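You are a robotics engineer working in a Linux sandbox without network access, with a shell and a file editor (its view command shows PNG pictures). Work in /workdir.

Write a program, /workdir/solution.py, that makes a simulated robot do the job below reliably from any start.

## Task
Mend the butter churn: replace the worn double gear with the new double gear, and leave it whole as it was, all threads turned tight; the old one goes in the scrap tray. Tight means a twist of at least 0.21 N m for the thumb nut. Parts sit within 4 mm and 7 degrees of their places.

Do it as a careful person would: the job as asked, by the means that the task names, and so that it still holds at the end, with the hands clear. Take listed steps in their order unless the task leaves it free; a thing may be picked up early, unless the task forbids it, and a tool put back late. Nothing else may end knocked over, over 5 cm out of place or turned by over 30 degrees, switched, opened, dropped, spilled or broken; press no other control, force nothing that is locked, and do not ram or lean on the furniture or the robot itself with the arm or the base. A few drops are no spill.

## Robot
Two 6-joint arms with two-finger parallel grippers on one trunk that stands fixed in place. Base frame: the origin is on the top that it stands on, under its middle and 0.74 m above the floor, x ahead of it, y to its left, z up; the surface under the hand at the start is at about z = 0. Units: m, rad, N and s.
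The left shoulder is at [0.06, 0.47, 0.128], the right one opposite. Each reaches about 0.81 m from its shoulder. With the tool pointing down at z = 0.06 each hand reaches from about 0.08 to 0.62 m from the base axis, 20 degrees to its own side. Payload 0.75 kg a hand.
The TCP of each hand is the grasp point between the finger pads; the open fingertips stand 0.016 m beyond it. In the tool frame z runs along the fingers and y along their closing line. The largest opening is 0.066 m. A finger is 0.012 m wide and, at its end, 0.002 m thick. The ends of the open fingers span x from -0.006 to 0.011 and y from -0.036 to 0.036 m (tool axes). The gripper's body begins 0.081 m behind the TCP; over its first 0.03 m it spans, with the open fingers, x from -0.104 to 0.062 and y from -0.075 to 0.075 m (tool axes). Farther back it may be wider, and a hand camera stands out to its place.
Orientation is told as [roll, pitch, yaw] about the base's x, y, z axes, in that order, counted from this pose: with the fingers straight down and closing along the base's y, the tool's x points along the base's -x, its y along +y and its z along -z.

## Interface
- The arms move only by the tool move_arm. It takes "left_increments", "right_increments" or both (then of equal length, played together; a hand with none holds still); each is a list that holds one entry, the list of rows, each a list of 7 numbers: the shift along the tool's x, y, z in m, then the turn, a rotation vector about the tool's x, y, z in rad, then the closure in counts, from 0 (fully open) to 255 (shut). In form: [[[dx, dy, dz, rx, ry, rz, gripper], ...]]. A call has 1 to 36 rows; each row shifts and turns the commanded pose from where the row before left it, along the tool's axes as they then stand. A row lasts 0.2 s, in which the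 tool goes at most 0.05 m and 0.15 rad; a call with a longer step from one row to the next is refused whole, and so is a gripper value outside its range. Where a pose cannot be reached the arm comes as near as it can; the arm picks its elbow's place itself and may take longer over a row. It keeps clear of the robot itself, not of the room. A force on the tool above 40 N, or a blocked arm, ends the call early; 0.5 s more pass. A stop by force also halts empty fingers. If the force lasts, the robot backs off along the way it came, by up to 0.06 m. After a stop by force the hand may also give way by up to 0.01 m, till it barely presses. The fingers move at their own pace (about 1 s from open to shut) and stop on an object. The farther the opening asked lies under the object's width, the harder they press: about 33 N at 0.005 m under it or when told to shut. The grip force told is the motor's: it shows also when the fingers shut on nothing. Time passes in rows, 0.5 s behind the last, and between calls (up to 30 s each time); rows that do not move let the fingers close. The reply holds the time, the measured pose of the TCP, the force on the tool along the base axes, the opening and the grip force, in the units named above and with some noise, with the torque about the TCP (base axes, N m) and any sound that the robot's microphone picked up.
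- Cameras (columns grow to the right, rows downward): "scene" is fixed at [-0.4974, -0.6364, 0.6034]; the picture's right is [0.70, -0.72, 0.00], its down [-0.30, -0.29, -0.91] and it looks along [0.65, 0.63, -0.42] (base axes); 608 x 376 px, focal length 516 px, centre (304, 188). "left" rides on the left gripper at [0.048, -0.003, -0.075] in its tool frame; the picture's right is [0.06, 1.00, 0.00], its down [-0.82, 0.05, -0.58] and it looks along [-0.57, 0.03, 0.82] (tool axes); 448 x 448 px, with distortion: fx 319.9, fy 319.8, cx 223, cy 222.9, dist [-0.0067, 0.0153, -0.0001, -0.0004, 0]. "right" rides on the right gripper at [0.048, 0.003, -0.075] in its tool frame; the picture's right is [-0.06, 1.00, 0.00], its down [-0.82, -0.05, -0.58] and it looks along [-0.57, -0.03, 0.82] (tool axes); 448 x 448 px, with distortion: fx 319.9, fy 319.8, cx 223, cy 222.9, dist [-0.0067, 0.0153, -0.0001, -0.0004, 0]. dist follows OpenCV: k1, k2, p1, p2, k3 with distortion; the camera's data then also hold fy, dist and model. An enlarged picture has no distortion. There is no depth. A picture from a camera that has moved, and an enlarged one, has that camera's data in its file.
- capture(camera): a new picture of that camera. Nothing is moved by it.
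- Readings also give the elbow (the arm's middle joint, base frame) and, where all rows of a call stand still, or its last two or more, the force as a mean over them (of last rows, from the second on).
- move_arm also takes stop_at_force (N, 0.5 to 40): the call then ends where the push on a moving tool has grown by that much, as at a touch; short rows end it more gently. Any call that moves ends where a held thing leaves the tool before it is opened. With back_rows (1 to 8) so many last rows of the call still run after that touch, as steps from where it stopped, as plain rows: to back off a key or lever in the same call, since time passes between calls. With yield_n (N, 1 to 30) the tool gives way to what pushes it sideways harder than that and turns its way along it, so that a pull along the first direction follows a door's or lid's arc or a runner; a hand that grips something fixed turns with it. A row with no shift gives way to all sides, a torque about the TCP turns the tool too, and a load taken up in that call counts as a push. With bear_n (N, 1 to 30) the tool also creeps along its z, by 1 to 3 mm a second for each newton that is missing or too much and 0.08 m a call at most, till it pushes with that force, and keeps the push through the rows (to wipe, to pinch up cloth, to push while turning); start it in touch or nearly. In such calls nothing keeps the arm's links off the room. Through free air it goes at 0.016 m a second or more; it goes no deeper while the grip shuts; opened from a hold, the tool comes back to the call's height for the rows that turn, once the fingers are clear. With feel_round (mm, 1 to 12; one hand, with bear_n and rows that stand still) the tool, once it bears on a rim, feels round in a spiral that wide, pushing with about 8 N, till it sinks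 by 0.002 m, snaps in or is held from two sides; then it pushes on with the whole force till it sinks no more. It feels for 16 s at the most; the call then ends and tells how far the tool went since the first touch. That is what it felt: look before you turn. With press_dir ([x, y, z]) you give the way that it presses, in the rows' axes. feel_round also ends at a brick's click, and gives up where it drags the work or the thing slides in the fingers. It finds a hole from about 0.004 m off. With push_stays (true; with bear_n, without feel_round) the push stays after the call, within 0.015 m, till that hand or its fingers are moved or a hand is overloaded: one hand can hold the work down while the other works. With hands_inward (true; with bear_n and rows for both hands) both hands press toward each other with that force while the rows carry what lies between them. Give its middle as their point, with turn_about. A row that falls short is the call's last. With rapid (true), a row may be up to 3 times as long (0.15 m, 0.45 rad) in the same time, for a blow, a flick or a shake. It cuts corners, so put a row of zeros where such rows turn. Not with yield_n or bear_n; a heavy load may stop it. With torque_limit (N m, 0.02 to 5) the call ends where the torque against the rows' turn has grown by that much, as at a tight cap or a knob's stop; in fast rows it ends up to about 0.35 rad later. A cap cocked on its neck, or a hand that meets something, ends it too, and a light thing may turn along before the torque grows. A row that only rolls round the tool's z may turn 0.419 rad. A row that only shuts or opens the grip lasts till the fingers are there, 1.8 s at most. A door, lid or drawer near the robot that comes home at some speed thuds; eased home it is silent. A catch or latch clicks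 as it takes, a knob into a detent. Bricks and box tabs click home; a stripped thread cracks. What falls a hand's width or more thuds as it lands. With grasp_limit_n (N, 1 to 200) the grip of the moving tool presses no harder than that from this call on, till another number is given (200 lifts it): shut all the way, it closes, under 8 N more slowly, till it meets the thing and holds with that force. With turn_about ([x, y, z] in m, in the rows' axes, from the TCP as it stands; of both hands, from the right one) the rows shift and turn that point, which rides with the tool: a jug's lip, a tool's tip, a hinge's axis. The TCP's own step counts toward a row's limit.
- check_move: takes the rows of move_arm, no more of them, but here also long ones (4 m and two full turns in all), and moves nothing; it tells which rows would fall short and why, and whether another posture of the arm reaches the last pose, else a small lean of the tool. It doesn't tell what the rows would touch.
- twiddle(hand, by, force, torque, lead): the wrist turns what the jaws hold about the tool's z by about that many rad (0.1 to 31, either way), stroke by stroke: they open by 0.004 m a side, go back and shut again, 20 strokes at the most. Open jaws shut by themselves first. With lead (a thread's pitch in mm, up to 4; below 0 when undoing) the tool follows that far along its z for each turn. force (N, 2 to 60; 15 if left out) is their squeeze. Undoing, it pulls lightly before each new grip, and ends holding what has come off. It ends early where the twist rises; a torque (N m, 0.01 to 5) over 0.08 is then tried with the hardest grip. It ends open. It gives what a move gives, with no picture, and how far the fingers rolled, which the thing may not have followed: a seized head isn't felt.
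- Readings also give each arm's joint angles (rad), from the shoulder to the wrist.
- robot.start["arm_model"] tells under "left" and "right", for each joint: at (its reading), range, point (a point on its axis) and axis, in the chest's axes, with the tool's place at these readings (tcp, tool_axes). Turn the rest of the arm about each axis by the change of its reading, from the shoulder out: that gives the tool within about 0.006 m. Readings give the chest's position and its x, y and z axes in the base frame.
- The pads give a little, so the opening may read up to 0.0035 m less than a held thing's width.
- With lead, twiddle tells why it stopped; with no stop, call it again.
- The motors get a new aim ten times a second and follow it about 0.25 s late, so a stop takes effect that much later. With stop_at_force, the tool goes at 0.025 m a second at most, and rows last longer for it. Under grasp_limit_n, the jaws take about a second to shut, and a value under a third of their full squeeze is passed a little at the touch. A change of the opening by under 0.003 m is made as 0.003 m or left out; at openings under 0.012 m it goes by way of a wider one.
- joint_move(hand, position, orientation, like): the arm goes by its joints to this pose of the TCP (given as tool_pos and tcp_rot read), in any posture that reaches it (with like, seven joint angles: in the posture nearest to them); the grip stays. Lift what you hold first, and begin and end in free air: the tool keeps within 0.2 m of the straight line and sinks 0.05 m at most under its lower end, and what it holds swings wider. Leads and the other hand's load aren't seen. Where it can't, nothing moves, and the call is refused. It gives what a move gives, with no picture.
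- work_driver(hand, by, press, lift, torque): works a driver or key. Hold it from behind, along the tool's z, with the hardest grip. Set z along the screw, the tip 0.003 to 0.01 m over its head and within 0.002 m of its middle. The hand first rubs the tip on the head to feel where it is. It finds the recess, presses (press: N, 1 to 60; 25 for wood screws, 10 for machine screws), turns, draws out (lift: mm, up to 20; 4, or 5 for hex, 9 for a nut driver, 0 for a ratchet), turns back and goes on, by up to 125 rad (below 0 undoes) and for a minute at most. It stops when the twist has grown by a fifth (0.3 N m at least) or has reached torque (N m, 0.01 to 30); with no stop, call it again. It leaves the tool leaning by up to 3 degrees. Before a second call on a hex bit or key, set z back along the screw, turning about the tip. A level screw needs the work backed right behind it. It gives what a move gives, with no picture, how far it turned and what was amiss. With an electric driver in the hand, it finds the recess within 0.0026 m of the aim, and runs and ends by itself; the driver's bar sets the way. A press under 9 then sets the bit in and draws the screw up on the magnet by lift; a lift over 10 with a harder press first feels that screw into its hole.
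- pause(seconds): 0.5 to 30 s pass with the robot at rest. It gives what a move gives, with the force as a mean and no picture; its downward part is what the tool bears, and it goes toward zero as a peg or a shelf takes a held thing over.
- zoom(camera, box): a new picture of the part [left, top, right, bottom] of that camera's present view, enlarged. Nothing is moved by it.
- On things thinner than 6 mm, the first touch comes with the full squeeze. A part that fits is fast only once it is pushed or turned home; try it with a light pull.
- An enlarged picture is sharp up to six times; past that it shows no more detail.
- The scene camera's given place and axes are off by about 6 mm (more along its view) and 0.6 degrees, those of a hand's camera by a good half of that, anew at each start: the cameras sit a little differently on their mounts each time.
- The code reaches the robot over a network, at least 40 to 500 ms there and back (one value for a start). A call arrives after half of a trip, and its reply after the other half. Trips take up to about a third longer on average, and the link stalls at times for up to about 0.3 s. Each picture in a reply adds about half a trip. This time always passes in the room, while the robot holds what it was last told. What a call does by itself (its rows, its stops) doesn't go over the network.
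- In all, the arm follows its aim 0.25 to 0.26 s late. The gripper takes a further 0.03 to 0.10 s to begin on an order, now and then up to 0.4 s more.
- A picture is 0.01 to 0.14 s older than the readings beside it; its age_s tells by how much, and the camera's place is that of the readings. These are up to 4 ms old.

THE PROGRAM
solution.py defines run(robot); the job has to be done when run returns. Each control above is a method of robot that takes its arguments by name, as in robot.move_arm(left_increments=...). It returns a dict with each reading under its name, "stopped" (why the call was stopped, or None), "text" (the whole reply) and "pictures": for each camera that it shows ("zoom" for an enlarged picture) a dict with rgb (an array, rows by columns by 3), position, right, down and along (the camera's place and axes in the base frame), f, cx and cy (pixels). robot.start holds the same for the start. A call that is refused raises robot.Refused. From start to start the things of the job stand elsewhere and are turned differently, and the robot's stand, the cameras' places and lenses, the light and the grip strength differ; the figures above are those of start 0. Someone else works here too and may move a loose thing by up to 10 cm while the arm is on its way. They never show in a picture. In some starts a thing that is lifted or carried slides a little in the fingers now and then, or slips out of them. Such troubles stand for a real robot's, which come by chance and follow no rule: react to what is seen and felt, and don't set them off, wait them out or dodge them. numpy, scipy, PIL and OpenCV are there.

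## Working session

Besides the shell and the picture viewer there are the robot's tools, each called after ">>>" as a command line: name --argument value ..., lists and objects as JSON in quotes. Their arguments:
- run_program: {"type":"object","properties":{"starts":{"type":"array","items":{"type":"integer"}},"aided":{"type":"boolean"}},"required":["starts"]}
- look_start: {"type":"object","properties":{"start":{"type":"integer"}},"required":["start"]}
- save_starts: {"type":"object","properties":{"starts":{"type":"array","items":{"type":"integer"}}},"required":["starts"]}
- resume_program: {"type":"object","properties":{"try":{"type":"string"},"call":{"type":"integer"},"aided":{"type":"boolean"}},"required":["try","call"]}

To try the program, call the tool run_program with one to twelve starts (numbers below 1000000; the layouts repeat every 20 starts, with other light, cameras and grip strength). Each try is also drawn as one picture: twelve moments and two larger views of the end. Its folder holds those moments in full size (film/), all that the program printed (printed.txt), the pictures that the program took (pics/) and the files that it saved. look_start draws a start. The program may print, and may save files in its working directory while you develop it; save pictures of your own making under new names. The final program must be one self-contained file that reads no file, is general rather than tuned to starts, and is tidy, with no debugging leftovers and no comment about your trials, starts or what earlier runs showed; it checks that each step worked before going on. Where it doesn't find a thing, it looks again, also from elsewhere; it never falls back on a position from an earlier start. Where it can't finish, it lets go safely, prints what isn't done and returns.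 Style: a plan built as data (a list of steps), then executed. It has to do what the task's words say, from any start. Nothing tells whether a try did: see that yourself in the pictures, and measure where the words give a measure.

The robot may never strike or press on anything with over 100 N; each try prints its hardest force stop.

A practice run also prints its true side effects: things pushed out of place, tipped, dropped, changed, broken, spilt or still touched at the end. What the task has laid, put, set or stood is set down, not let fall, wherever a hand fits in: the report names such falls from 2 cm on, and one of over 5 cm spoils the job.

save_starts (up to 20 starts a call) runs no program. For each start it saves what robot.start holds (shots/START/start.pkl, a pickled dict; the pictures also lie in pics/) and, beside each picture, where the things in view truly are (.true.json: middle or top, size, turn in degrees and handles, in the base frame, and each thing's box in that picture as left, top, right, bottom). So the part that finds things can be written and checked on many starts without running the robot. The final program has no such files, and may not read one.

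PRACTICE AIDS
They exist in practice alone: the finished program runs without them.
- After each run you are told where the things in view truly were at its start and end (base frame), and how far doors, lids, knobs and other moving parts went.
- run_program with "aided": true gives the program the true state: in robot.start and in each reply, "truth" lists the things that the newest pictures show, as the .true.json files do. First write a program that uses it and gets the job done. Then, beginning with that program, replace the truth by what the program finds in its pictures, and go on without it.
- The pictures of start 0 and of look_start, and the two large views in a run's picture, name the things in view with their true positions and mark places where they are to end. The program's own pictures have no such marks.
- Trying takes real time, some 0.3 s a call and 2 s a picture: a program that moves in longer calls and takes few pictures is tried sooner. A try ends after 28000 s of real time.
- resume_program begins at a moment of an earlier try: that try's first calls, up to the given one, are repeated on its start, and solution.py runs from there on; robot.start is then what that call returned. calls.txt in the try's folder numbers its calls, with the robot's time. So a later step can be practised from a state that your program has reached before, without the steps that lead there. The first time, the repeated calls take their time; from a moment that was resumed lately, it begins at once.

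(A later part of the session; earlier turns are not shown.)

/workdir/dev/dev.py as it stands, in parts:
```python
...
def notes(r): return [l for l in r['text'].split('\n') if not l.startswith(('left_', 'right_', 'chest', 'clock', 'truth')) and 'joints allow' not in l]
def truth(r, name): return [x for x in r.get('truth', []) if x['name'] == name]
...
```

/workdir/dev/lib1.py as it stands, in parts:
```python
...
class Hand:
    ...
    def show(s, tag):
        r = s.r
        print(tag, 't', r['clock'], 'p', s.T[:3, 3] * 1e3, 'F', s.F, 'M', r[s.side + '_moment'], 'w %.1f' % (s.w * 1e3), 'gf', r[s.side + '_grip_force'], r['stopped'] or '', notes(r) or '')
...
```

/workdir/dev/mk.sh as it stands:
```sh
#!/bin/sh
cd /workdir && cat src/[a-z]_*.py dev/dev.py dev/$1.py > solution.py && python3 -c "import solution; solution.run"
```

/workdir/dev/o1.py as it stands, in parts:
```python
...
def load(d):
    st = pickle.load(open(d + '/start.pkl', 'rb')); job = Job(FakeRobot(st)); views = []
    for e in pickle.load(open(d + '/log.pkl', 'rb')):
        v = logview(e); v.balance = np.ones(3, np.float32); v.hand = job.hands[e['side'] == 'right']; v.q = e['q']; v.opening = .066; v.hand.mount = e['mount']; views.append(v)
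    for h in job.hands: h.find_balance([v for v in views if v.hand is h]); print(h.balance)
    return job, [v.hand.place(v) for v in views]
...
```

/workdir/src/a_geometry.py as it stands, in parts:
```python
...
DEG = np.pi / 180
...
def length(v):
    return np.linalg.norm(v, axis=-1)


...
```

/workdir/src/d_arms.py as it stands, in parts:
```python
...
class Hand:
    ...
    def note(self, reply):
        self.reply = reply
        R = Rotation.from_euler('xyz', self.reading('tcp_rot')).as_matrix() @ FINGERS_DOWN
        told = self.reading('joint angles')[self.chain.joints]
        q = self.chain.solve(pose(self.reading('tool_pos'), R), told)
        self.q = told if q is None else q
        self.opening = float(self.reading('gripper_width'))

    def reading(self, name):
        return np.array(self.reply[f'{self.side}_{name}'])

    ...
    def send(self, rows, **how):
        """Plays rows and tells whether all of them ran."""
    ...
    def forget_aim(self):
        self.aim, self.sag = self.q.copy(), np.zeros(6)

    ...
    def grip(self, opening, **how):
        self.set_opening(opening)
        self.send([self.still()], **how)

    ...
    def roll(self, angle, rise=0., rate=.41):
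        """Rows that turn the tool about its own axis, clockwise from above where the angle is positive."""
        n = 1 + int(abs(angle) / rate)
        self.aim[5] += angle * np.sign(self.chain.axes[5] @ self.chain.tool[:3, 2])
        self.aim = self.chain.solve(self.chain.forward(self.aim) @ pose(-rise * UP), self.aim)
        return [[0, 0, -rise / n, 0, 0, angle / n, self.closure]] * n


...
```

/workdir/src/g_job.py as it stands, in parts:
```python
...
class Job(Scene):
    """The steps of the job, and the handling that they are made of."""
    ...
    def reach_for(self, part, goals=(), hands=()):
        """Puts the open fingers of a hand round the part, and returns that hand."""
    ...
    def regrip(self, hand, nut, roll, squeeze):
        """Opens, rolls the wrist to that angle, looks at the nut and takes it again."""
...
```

```bash
cd /workdir; cat > dev/show.sh <<'E'
#!/bin/sh
# show.sh run from to
sed -n "/== $2/,/== ${3:-NONE}/p" runs/$1/out.txt | sed 's/  */ /g; s/\[ /[/g; s/ \]/]/g; s/stopped in row \([0-9]*\) ([a-z]* hand): the force on the tool changed.*/STOP\1/; s/<insert<fit//; s/<insert<screw_on//; s/<screw_on//' | cut -c1-${W:-190}
E
sh dev/show.sh 022_start43 'fit new gear' 'screw_on second' | grep -v 'reach_for\|close_on'
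```

```text
== fit new gear from call 44
 l #45 t498 travel<rest<travel p [259.66 470.11 361.04] r-0.05 miss [-0.33 0.11 1.04 -0.66 -0.7 -0.22] F [1.8 0.1 2.5] Mz 0.01 w36.3 
 see[9] new gear True 0.86/459 change [-0.4 0.21 -0.29 -0.17 0.3 0.07] tilt 0.3 z 0.3
 r #54 t514 go<take<fetch p [297.17 3.73 38.16] r0.04 miss [0.27 0.68 -4.6 -0.41 0.2 -0.08] F [0.8 1.6 -1.2] Mz -0.02 w21.3 
 r #55 t520 travel<bring<insert p [112.37 -268.59 204.42] r-0.04 miss [2.17 -2.69 2.71 0.9 -0.42 0.29] F [0.9 0.7 -0.3] Mz 0.00 w21.3 
 see[10] new gear True 0.88/460 change [0.02 -0.42 0.12 -0.19 -0.27 -0.03] tilt 0.8 z 177.1
 see[10] churn True 0.83/508 change [-0.22 -0.55 -0.33 0.21 -0.2 0.12] tilt 0.2 z -0.2
 see[10] small gear True 0.96/22 change [0.02 0.09 0.37 -0.06 0.17 -0.63] place [-0.02 0.09 142.37 -0.13 0.13 -0.63]
 r #57 t522 go p [108.83 -265.84 197.86] r-0.03 miss [-1.14 0.51 1.75 0.71 -0.12 -0.18] F [1. 0.8 1.4] Mz 0.04 w21.3 
 r #58 t523 go p [109.54 -266.86 193.35] r-0.04 miss [-0.44 -0.51 0.75 -0.09 0.05 0.29] F [0.1 -0.7 0.7] Mz -0.01 w21.3 
 see[11] new gear True 0.88/462 change [-0.01 -0.05 0.06 -0.05 0.01 -0.02] tilt 0.2 z 166.1
 see[11] churn True 0.87/566 change [-0.07 0.02 0.1 -0.02 -0.03 -0.03] tilt 0.2 z -0.1
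 see[11] small gear True 0.89/55 change [0.24 -0.1 0.09 0.16 0.22 1.32] place [0.24 0.1 142.46 -0.09 0.4 0.69]
 r #60 t524 go<settle<insert p [110.42 -266.07 191.24] r-0.02 miss [0.53 0.21 -0.91 -0.37 0.15 -0.16] F [-0.6 -0.2 1.6] Mz 0.00 w21.3 
 r #61 t525 go<settle<insert p [110.43 -266.58 192.15] r-0.02 miss [0.53 -0.3 -0. 0.19 0.02 -0.15] F [0.5 2.2 1.3] Mz 0.02 w21.3 
 r #62 t526 go<settle<insert p [109.73 -266.22 191.79] r-0.02 miss [-0.17 0.06 -0.37 0.08 -0.24 0.25] F [-0.8 -0.5 -1.3] Mz 0.00 w21.3 
 r #63 t527 go p [109.72 -265.97 189.73] r-0.02 miss [-0.18 0.31 -0.93 -0.12 0.21 -0.14] F [0. 0.5 0.3] Mz 0.00 w21.3 
 r #64 t530 go p [109.65 -266.34 169.16] r-0.02 miss [-0.34 -0.06 6.01 0.27 -0.15 0.19] F [-0.1 1. 1.9] Mz -0.02 w21.3 STOP10
 r #65 t531 grip<let_go<fit p [109.28 -268.27 168.95] r-0.02 miss F [-0.6 -1.2 -0.4] Mz 0.02 w36.3 
 r #66 t532 go<let_go<fit p [108.77 -269.35 192.17] r-0.02 miss [-0.51 -1.08 0.52 -0.58 0.04 0.05] F [-0.3 0.4 -1.5] Mz -0.02 w36.3 
 see[12] churn True 0.81/1078 change [0.38 0.41 0.12 -0.08 0.14 0.07] tilt 0.1 z 0.0
 see[12] new gear True 0.88/480 change [-0.01 -0.39 1.16 0.13 -0.01 -0.14] place [-0.09 -0.4 1.17 0.4 -0.24 71.63]
 done True real 62 cpu 2
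== fit crank gear from call 67
 see[13] crank gear True 0.89/418 change [0.22 0.19 0.1 0.13 -0.1 -0.11] tilt 0.2 z 0.5
 r #73 t544 go<take<fetch p [101.13 -79.56 42.33] r0.07 miss [-0.02 -1.39 -6.38 -0.93 -0.05 -0.19] F [0.7 0.3 -3.6] Mz -0.01 w17.1 
 r #74 t548 travel<bring<insert p [124.34 -233.39 211.19] r-0.28 miss [-0.27 1.65 1.92 0.5 0.04 0.27] F [0.6 1.1 0.5] Mz -0.04 w17.1 
 see[14] crank gear True 0.88/499 change [-0.13 0.51 -0.77 -0.01 0.24 0.02] tilt 0.5 z 177.2
 see[14] churn True 0.84/602 change [-0.25 0.2 -0.2 -0.12 0.08 -0.06] tilt 0.2 z -0.2
 see[14] new gear True 0.90/357 change [0.07 -0.05 0.25 -0.14 0.03 0.07] place [-0. -0.41 1.42 0.26 -0.18 71.7]
 r #76 t550 go p [124.66 -235.68 205.93] r-0.28 miss [0.23 -0.44 1.09 0.11 0.02 0.28] F [0.2 1.1 -0.2] Mz 0.02 w17.1 
 r #77 t551 go p [123.85 -235.13 202.27] r-0.26 miss [-0.58 0.12 0.93 0.14 -0.27 -0.21] F [1. 0.2 -0.3] Mz 0.00 w17.1 
 see[15] crank gear True 0.87/491 change [0.03 -0.03 0.01 -0.02 -0.03 0.02] tilt 0.3 z 168.3
 see[15] churn True 0.87/630 change [-0.01 0.09 -0.07 -0.01 -0.01 -0.09] tilt 0.2 z -0.2
 see[15] new gear True 0.90/371 change [0.06 0.01 0.04 -0.08 -0. 0.07] place [0.05 -0.38 1.46 0.17 -0.17 71.77]
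 r #79 t552 go<settle<insert p [124.24 -235.5 200.91] r-0.27 miss [-0.15 -0.36 0.15 0.12 0.17 -0.05] F [-1.1 -0.5 -0.2] Mz -0.03 w17.1 
 r #80 t553 go p [124.44 -235.57 199.04] r-0.27 miss [0.05 -0.42 -0.22 0.12 -0.11 0.02] F [1.2 0.4 0.1] Mz 0.02 w17.1 
 r #81 t555 go p [124.3 -235.37 188.14] r-0.27 miss [-0.08 -0.16 6.38 0.29 -0.1 0.16] F [-0.2 0.1 1.] Mz -0.03 w17.1 STOP6
 r #82 t556 grip<let_go<fit p [123.73 -236.98 187.53] r-0.27 miss F [-1.3 -1.4 -0.7] Mz -0.01 w30.9 
 r #83 t558 go<let_go<fit p [124. -237.15 239.62] r-0.27 miss [0.27 -0.17 -1.91 -0.76 0.27 -0.16] F [-0.3 0.7 -1.7] Mz 0.00 w30.9 
 see[16] churn True 0.84/1009 change [-0.1 -0.26 0. 0.03 0.03 0.02] tilt 0.2 z -0.2
 see[16] crank gear True 0.89/418 change [0.04 -0.39 0.64 -0.3 0.02 -0.32] place [0.2 -0.35 1.01 0.03 -0.08 -0.06]
 done True real 43 cpu 1
== fit bridge from call 84
 see[17] bridge True 0.82/258 change [0.15 -0.04 0.44 -0.04 -0.09 0.06] tilt 0.7 z 0.6
 r #92 t574 go<take<fetch p [239.85 -393.23 56.21] r2.14 miss [0.43 -0.07 -0.77 -0.11 0.09 -0.11] F [-0.2 -0.8 -3.8] Mz -0.04 w35.4 
 r #94 t587 travel<bring<insert p [123.53 -231.04 243.48] r-1.31 miss [1.9 4.36 -0.75 0.03 -0.02 0.38] F [1.5 1.8 -0.3] Mz 0.03 w35.4 
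 see[18] bridge True 0.84/307 change [-0.67 -0.12 -1.1 -0.52 0.53 -0.17] tilt 0.9 z 200.9
 see[18] churn True 0.88/448 change [-0.08 -0.35 0.23 -0.2 0.33 -0.06] tilt 0.6 z 0.0
 r #96 t588 go p [122.48 -235.36 241.31] r-1.31 miss [0.15 0.35 0.75 0.11 0.03 -0.07] F [1.2 2.6 -0.8] Mz -0.02 w35.4 
 r #97 t589 go p [122.59 -235.86 237.83] r-1.31 miss [0.27 -0.13 0.27 -0.08 -0.06 -0.05] F [1.5 1. 0.1] Mz -0.01 w35.4 
 see[19] bridge True 0.83/304 change [0.12 0.07 0.05 0.2 -0.09 -0.01] tilt 0.4 z 195.3
 see[19] churn True 0.89/419 change [0.03 0.01 -0.14 -0.09 0.09 -0.01] tilt 0.7 z -0.1
 r #99 t591 go<settle<insert p [122.39 -236.29 236.08] r-1.31 miss [-0.04 -0.78 -0.79 -0.03 0.15 -0.03] F [0.3 -0.3 -0.1] Mz -0.01 w35.4 
 r #100 t592 go<settle<insert p [121.89 -235.44 235.91] r-1.30 miss [-0.55 0.06 -0.95 -0.34 -0.06 -0.02] F [-0.7 -2.1 -3.2] Mz -0.03 w35.4 
 r #101 t592 go<settle<insert p [122.87 -234.8 237.36] r-1.31 miss [0.44 0.7 0.49 0.45 0.2 -0.03] F [0.3 0.4 -1.4] Mz 0.00 w35.4 
 r #102 t594 go<settle<insert p [122.59 -235.66 237.33] r-1.31 miss [0.15 -0.15 0.46 0.16 -0.22 0.02] F [0.4 -0.2 -1.6] Mz -0.01 w35.4 
 r #103 t594 go p [122.1 -236.56 235.32] r-1.31 miss [-0.33 -1.03 -0.04 -0.24 -0.12 0.04] F [-0.2 -0.2 -0.4] Mz 0.00 w35.4 
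 r #104 t599 go p [121.4 -236.09 184.31] r-1.30 miss [-0.54 -0.09 5.93 0.23 -0.1 0.05] F [-0.7 1.2 0.] Mz -0.03 w35.4 STOP21
 r #105 t600 grip<let_go<fit p [121.31 -236.6 184.3] r-1.31 miss F [0.7 -1.1 -1.2] Mz -0.01 w49.2 
 r #106 t602 go<let_go<fit p [121.69 -237.41 208.28] r-1.31 miss [0.38 -0.81 -1.02 -0.81 0.31 -0.05] F [-0.3 0.9 -1.5] Mz 0.01 w49.2 
 see[20] churn True 0.87/1051 change [-0.06 0.12 -0.1 0.37 -0.47 0.03] tilt 0.1 z -0.2
 see[20] bridge True 0.94/264 change [0.78 -0.41 1. -0.25 -0.31 0.] place [0.41 -0.22 0.93 0.17 -0.37 0.05]
 done True real 85 cpu 1
== screw_on second nut from call 107
```

```bash
cd /workdir; W=170 sh dev/show.sh 022_start43 'screw_on second' 'screw_on first' | grep -v 'reach_for\|close_on\|settle<regrip\|grip<regrip' | sed 's/ p \[/ [/; s/ miss F/ F/' | awk '/tighten/{n++; if(n%1==0){split($0,a,"Mz"); printf "%s:%s ", $8, substr(a[2],2,5)}; next} {print}' | tail -42
```

```text
 r #121 t627 go<settle<insert [187.96 -269.2 215.09] r-2.67 miss [-0.22 0.03 0.23 -0.18 -0.16 0.14] F [-0.1 0.2 -0.7] Mz 0.01 w28.5 
 r #122 t628 go [188.24 -268.63 213.95] r-2.68 miss [0.05 0.62 0.59 0.19 -0. 0.25] F [0.3 0.7 0.3] Mz -0.01 w28.5 
 r #123 t630 go [188.34 -269.54 208.46] r-2.67 miss [0.13 -0.2 9.11 0.03 -0.05 -0.34] F [0. -0.6 -1.2] Mz -0.01 w28.5 STOP3
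 r #124 t635 wiggle [187.85 -269.94 205.67] r-2.67 F [-2.4 -2.8 4.6] Mz -0.02 w28.2 
 r #125 t636 go [187.95 -269.95 205.66] r-2.67 miss [-0.27 -0.61 6.31 0.04 -0.05 -0.49] F [0.4 0.5 0.9] Mz 0.03 w28.2 STOP3
 r #127 t638 regrip [186.93 -271.5 204.15] r-2.85 F [-0.2 -1.4 -1.7] Mz 0.03 w42.3 
 see[24] churn True 0.81/781 change [0.09 -0.23 -0.45 0.02 -0.11 -0.05] tilt 0.4 z -1.1
 see[24] second nut True 0.87/167 change [0.15 0.24 0.29 0.64 -0.14 -0.04] place [0.1 -0.4 7.6 0.69 0.13 -0.53]
 r #131 t644 turn [189.25 -270.67 206.25] r2.84 F [4.6 3.1 -0.2] Mz 0.03 w28.5 
 r #133 t648 regrip [188.22 -270.77 205.84] r-2.83 F [1. 1.5 0.7] Mz -0.01 w42.6 
 see[25] churn True 0.84/808 change [0.61 -0.71 -0.19 -0.17 0.02 -1.34] tilt 0.6 z -1.3
 see[25] second nut True 0.84/154 change [0.04 -0.07 0.09 0.02 -0.02 0.49] place [0.17 -0.44 6.56 0.72 0.12 -0.04]
 r #137 t655 turn [188.46 -275.15 204.46] r2.84 F [0.8 0. 2.6] Mz 0.03 w28.8 
 r #139 t660 regrip [187.63 -274.24 204.44] r-2.84 F [0.9 -0.5 0.3] Mz -0.03 w42.6 
 see[26] churn True 0.83/791 change [-0.06 -1.71 0.07 -0.03 0.11 -0.8] tilt 0.6 z -1.2
 see[26] second nut True 0.88/161 change [0.03 -0.03 0.05 -0.03 -0.02 0.63] place [0.21 -0.45 5.47 0.71 0.09 0.59]
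 r #145 t669 turn [188.56 -274.01 205.4] r2.84 F [-0.8 0.7 1.2] Mz 0.06 w28.8 
 r #147 t673 regrip [188.93 -274.03 205.49] r-2.84 F [1. 1.2 -0.5] Mz 0.00 w42.6 
 see[27] churn True 0.83/786 change [-0. 0.36 -0.05 0.01 -0.04 -0.03] tilt 0.6 z -1.2
 see[27] second nut True 0.86/155 change [0.13 0.03 0.09 0.13 -0.34 0.19] place [0.32 -0.36 4.43 0.98 -0.15 0.78]
 r #151 t680 turn [188.28 -275.38 203.76] r2.84 F [1.2 0.4 0.6] Mz 0.04 w28.8 
 r #153 t684 regrip [187.05 -275.19 203.43] r-2.84 F [-0.3 1.8 0.8] Mz 0.02 w42.6 
 see[28] churn True 0.86/814 change [-0.03 -0.67 -0.32 0.03 -0.04 -0.56] tilt 0.6 z -1.6
 see[28] second nut True 0.86/158 change [-0.01 0.04 -0.01 0.19 0.07 0.43] place [0.29 -0.33 3.3 1.12 0. 1.21]
 r #157 t692 turn [187.59 -278.25 200.72] r2.84 F [-0.9 -3.2 3.5] Mz 0.03 w28.8 
 r #159 t696 regrip [185.25 -276.45 199.66] r-2.83 F [0.7 0.4 0.3] Mz -0.01 w42.6 
 see[29] churn True 0.85/819 change [0.01 -1.33 0.22 -0.06 -0.03 -0.75] tilt 0.6 z -1.3
 see[29] second nut True 0.80/151 change [0. -0.02 0.07 -0.38 0.99 1.07] place [0.3 -0.35 2.24 0.32 0.69 2.29]
 r #163 t703 turn [187.87 -277.83 200.61] r2.84 F [-1.2 -3.6 0.] Mz 0.03 w28.8 
 r #165 t707 regrip [187.63 -276.92 201.11] r-2.85 F [-0.3 -0.8 -0.5] Mz -0.01 w42.6 
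 see[30] churn True 0.83/797 change [0.09 -0.12 -0.36 -0.07 -0.11 -0.14] tilt 0.7 z -1.7
 see[30] second nut True 0.82/149 change [0.03 0.01 -0.08 0.4 -0.57 -0.43] place [0.32 -0.32 1.03 0.94 0.38 1.85]
 r #170 t715 turn [187.66 -279.24 199.93] r0.80 F [-0.6 -0.4 0.] Mz -0.02 w28.8 stopped in row 11 (right hand): the torque grew by the amount asked; the commanded 
 r #172 t717 regrip [188.1 -279.36 199.94] r0.01 F [-1.2 -0.3 0.5] Mz 0.03 w42.9 
 see[31] churn True 0.74/722 0.68/714 change [0.44 -0.35 0. -0.3 0.45 -0.74] tilt 1.0 z -1.7
 see[31] second nut True 0.84/152 change [-0.03 0.16 0.48 -0.02 0.02 0.22] place [0.22 -0.21 0.79 0.92 0.39 2.07]
r0.00:0.09  r0.00:0.14  r0.00:0.14  r0.01:0.22  r0.01:0.22  r0.01:0.24  r0.02:0.28  r0.02:0.27  r0.03:0.23  r0.03:0.26  r0.04:0.24  r0.04:0.27  r0.04:0.25  r0.05:0.26  r0.06:0.22  r0.07:0.24  r0.08:0.24  r0.08:0.25  r0.08:0.24  r0.10:0.23  r0.10:0.24  r0.11:0.19  r0.11:0.19  r0.12:0.20  r0.13:0.20  r0.13:0.16  r0.14:0.21  r0.15:0.16  r0.16:0.22  r0.16:0.15  r0.17:0.15  r0.17:0.16  r0.18:0.17  r0.18:0.11  r0.20:0.09  r0.20:0.10  r0.21:0.09  r0.21:0.05  r0.22:0.09  r0.23:0.11  r0.23:0.08  r0.23:0.12  r0.24:0.17  r0.24:0.19  r0.24:0.19  r0.25:0.20  r0.25:0.17  r0.26:0.22  r0.26:0.18  r0.27:0.26  r0.27:0.23  r0.27:0.26  r0.28:0.26  r0.29:0.30  r0.29:0.26  r0.29:0.35   r #233 t765 grip<let_go [188.38 -276.84 201.42] r0.33 F [-0.2 -0.8 0.3] Mz 0.00 w42.3 
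 r #234 t766 go<let_go [187.81 -276.62 223.01] r0.33 miss [-0.56 0.21 -1.9 0.15 -0.03 0.14] F [-0.1 -0.7 -1.5] Mz -0.03 w42.3 
 see[32] churn True 0.78/663 change [0.18 0.06 0.34 0.58 -0.17 -0.28] tilt 0.4 z -1.4
 see[32] second nut True 0.92/140 change [0.33 0.41 -1. -0.75 0.05 -0.37] place [0.29 0.32 -0.21 0.24 0.06 1.7]
 done True real 923 cpu 4
== screw_on first nut from call 235
```

```bash
cd /workdir; W=170 sh dev/show.sh 022_start43 'fit collar' | grep 'STOP\|wiggle\|place\|done'; grep -n 'done' runs/022_start43/out.txt | tr '\n' ' '; cat runs/022_start43/printed.txt
```

```text
 r #415 t989 go p [119.94 -244.23 195.01] r-0.24 miss [-0.07 -0.18 6.39 0.27 0.18 0.67] F [0.4 -0.9 0.7] Mz -0.03 w28.8 STOP6
 see[48] collar True 0.92/125 change [0.01 -0.2 -0.02 0.09 -0.35 -0.67] place [0.06 -0.37 0.36 0.4 0.01 -0.]
 done True real 60 cpu 2
 see[50] crank gear False 0.00/0 0.00/0 change [0. 0. 0. 0. 0. 0.] place [0.2 -0.35 1.01 0.03 -0.08 -0.06]
 see[51] crank gear False 0.00/0 0.00/0 change [0. 0. 0. 0. 0. 0.] place [0.2 -0.35 1.01 0.03 -0.08 -0.06]
 r #432 t1017 go p [121.29 -244.4 206.42] r0.25 miss [0.47 0.29 5.96 0.46 0.29 0.37] F [0.7 -0.1 0.1] Mz 0.01 w22.5 STOP8
 see[52] crank True 0.89/315 change [0.1 -0.16 0.21 -0.24 -0.5 -0.05] place [0.33 0.42 0.16 0.29 -0.08 0.26]
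 done True real 54 cpu 1
 r #449 t1046 go p [119.46 -243.59 222.01] r-0.24 miss [-0.66 -0.06 6.52 0.62 -0.21 0.01] F [0.2 -1.4 -1.1] Mz 0.01 w20.7 STOP5
 see[56] cap True 0.93/139 change [0.84 0.15 -0.65 -0.01 0.16 0.33] place [0.12 0.32 -0.15 0.57 0.23 0.35]
 done True real 48 cpu 1
 done True real 5 cpu 0
16:   done True real 45 cpu 1 49:   done True real 91 cpu 4 79:   done True real 62 cpu 2 103:   done True real 43 cpu 1 129:   done True real 85 cpu 1 270:   done True real 923 cpu 4 446:   done True real 1076 cpu 4 469:   done True real 60 cpu 2 493:   done True real 54 cpu 1 515:   done True real 48 cpu 1 518:   done True real 5 cpu 0 
```

View /workdir/runs/022_start43/film.png

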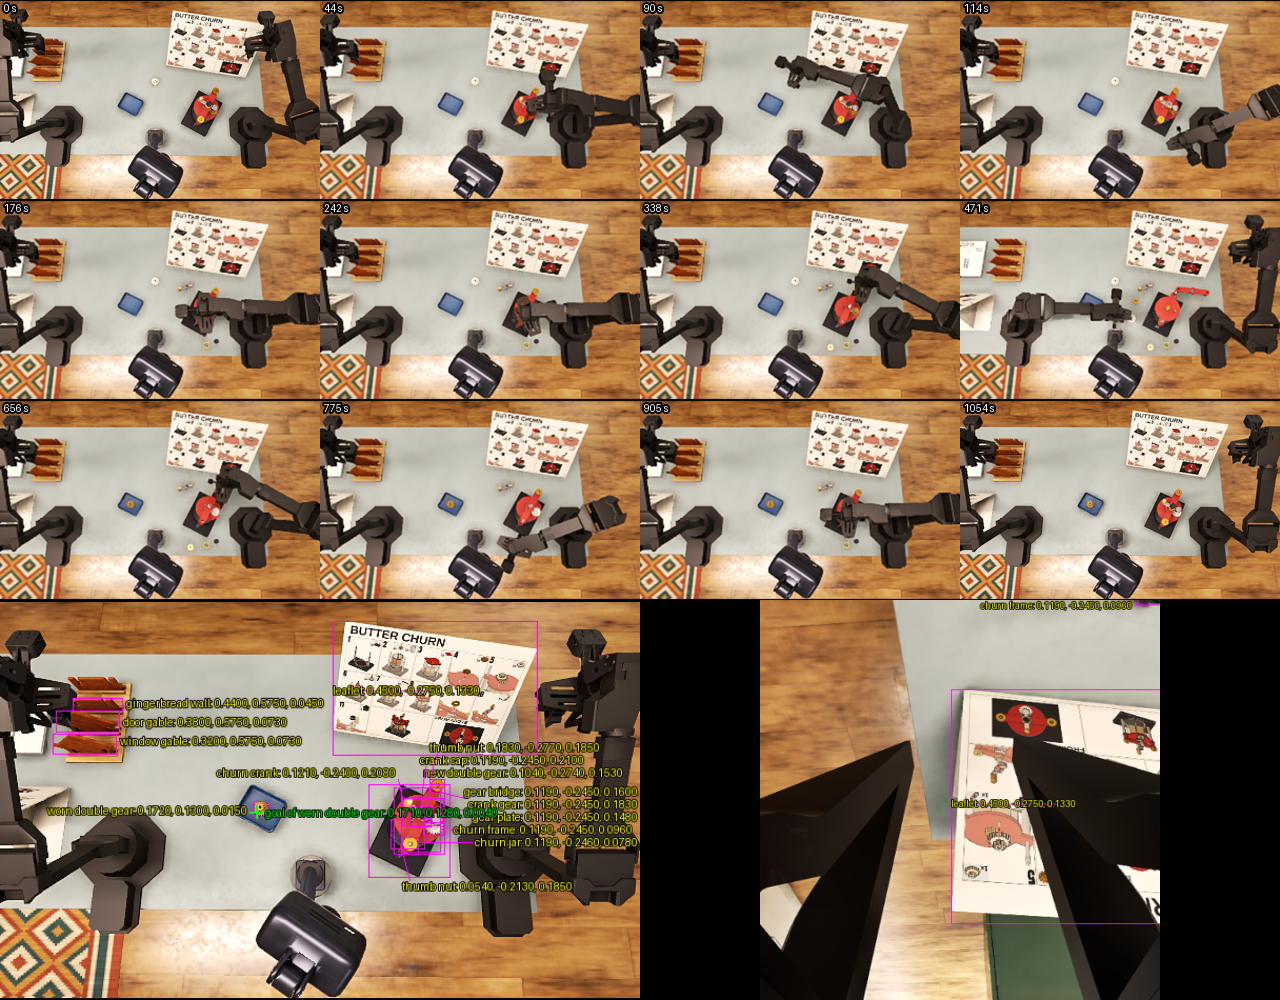

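```bash
cd /workdir; python3 - <<'E'
import pickle,numpy as np
M=pickle.load(open('runs/022_start43/moves.pkl','rb'))
T=[m for m in M if m['who'].startswith('tighten') and 'first' in m['step']]
print(len(T)); print(' '.join('%.2f:%.2f/%.1f'%(m['q'][5],m['M'][2],m['w']*1e3) for m in T[::2]))
E
cat > dev/p3.py <<'E'
RESUME='/workdir/runs/021_start43/state_0048.pkl'
def tr(hand, tag):
    r = hand.robot.capture(camera=hand.side); n = [x for x in truth(r, 'thumb nut') if length(np.array(x['centre'])[:2] - hand.T[:2, 3]) < .03]
    print('TRUTH', tag, n if tag == 'first' else [(x['yaw'], x['centre'][2]) for x in n], [x['yaw'] for x in truth(r, 'gear bridge')], 'roll %.0f' % (hand.q[5] / DEG), 'grip', hand.reading('grip_force'))
def steps(hand, a, n):
    out = []
    for _ in range(n):
        hand.send(hand.roll(a)); out.append('%.3f:%.2f' % (hand.q[5], hand.reading('moment')[2]))
    print('STEPS', *out)
def exp(self):
    nut = self.things['second nut']; hand = self.reach_for(nut)
    self.regrip(hand, nut, 0, 200); tr(hand, 'first')
    steps(hand, -.012, 7); tr(hand, 'undone a bit')
    hand.send(hand.roll(-1.5)); tr(hand, 'undone')
    for k in range(3):
        hand.send(hand.roll(1.6 if k == 0 else .5, rate=.05), torque_limit=.35); print('TEXT', notes(hand.reply), hand.reading('moment')); tr(hand, 'tight %d' % k)
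    self.regrip(hand, nut, 0, 200); tr(hand, 'regrip')
    steps(hand, -.012, 7); tr(hand, 'undone a bit')
    hand.send(hand.roll(-1.5)); tr(hand, 'undone')
    r = hand.robot.twiddle(hand='right', by=3, force=30, torque=.3, lead=1.25); hand.note(r); hand.forget_aim(); print('TEXT', notes(r)); tr(hand, 'twiddled')
    self.regrip(hand, nut, 0, 200); tr(hand, 'regrip')
    steps(hand, -.012, 7); tr(hand, 'undone a bit')
    hand.grip(nut.opening)
Job.exp = exp
PLAN = [('exp',)]
E
sh dev/mk.sh p3
```

```text
87
-0.00:0.06/28.8 -0.00:0.04/28.8 0.01:0.04/28.8 0.03:0.07/28.8 0.04:0.02/28.8 0.05:0.08/28.8 0.06:0.04/28.8 0.07:0.07/28.8 0.08:0.06/28.8 0.09:0.08/28.8 0.11:0.05/28.8 0.12:0.03/28.8 0.13:0.03/28.8 0.14:0.02/28.8 0.15:0.06/28.8 0.16:0.04/28.8 0.17:0.05/28.8 0.19:0.07/28.8 0.20:0.09/28.8 0.21:0.08/28.8 0.22:0.11/28.8 0.23:0.12/28.8 0.24:0.15/28.8 0.25:0.15/28.8 0.26:0.13/28.8 0.27:0.16/28.8 0.28:0.18/28.8 0.30:0.21/28.8 0.31:0.22/28.8 0.32:0.21/28.8 0.33:0.21/28.8 0.34:0.17/28.8 0.35:0.22/28.8 0.36:0.23/28.8 0.37:0.27/28.8 0.38:0.21/28.8 0.40:0.26/28.8 0.40:0.27/28.8 0.41:0.27/28.8 0.43:0.29/28.8 0.44:0.30/28.8 0.44:0.29/28.8 0.46:0.30/28.8 0.47:0.37/28.8
```

>>> resume_program --try "021_start43" --call 47 --aided true

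```text
start 43: the program ran to its end; ended at 161 s after 59 calls; force stops 0; side effects: none; picture: runs/023_start43/film.png
truly, at the start (base frame, m): churn frame middle [0.128, -0.23, 0.096], turned -29.0 degrees; churn jar middle [0.128, -0.23, 0.078], turned -29.0 degrees; gear plate middle [0.128, -0.23, 0.148], turned -29.0 degrees; new double gear middle [0.296, 0.005, 0.011], turned -115.0 degrees; crank gear middle [0.128, -0.23, 0.183], turned -29.0 degrees; gear bridge middle [0.128, -0.23, 0.16], turned -29.0 degrees; churn crank middle [0.13, -0.226, 0.208], turned -29.0 degrees; crank cap middle [0.128, -0.23, 0.211], turned -29.0 degrees; thumb nut middle [0.065, -0.196, 0.186], turned -29.0 degrees; thumb nut middle [0.191, -0.265, 0.186], turned -29.0 degrees; worn double gear middle [0.112, -0.259, 0.153], turned -29.0 degrees; churn scrap top [0.171, 0.128, 0.004], turned -117.0 degrees; window gable middle [0.32, 0.575, 0.073], turned 90.0 degrees; door gable middle [0.38, 0.575, 0.073], turned 90.0 degrees; leaflet middle [0.45, -0.275, 0.133], turned -99.0 degrees; gingerbread wall middle [0.44, 0.575, 0.045], turned 90.0 degrees
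truly, at the end (base frame, m): churn frame middle [0.128, -0.23, 0.096], turned -29.0 degrees; churn jar middle [0.128, -0.23, 0.078], turned -29.0 degrees; gear plate middle [0.128, -0.23, 0.148], turned -29.0 degrees; new double gear middle [0.296, 0.005, 0.011], turned -115.0 degrees; crank gear middle [0.128, -0.23, 0.183], turned -29.0 degrees; gear bridge middle [0.128, -0.23, 0.16], turned -29.0 degrees; crank collar middle [0.128, -0.23, 0.183], turned -29.0 degrees; churn crank middle [0.13, -0.226, 0.208], turned -29.0 degrees; crank cap middle [0.128, -0.23, 0.211], turned -29.0 degrees; thumb nut middle [0.065, -0.196, 0.186], turned -29.0 degrees; thumb nut middle [0.191, -0.265, 0.185], turned -46.0 degrees; worn double gear middle [0.112, -0.259, 0.153], turned -29.0 degrees; churn scrap top [0.171, 0.128, 0.004], turned -117.0 degrees; leaflet middle [0.45, -0.275, 0.133], turned -99.0 degrees; window gable middle [0.32, 0.575, 0.073], turned 90.0 degrees; door gable middle [0.38, 0.575, 0.073], turned 90.0 degrees

TEXT [] [0.18 0.19 0.11]
TRUTH tight 0 [(-29.0, 0.186)] [-29.0] roll -0 grip 32.8
TEXT [] [-0.01  0.07  0.34]
TRUTH tight 1 [(-41.0, 0.185)] [-29.0] roll 27 grip 33.1
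TEXT [] [ 0.07 -0.05  0.32]
TRUTH tight 2 [(-52.0, 0.185)] [-29.0] roll 56 grip 33.0
TRUTH regrip [(-52.0, 0.185)] [-29.0] roll 0 grip 33.0
STEPS 0.008:-0.05 0.008:-0.18 0.006:-0.28 0.004:-0.33 0.002:-0.40 -0.005:-0.46 -0.022:-0.45
TRUTH undone a bit [(-51.0, 0.185)] [-29.0] roll -1 grip 32.9
TRUTH undone [(15.0, 0.186)] [-29.0] roll -90 grip 32.9
TEXT ['fingers rolled: 1.065', 'strokes: 2', 'stopped: the twist at the wrist rose to the torque asked for']
TRUTH twiddled [(-48.0, 0.185)] [-29.0] roll -86 grip 0.0
TRUTH regrip [(-48.0, 0.185)] [-29.0] roll -1 grip 33.0
STEPS -0.013:-0.17 -0.015:-0.23 -0.017:-0.30 -0.020:-0.37 -0.031:-0.39 -0.045:-0.38 -0.053:-0.33
TRUTH undone a bit [(-46.0, 0.185)] [-29.0] roll -3 grip 32.8
```

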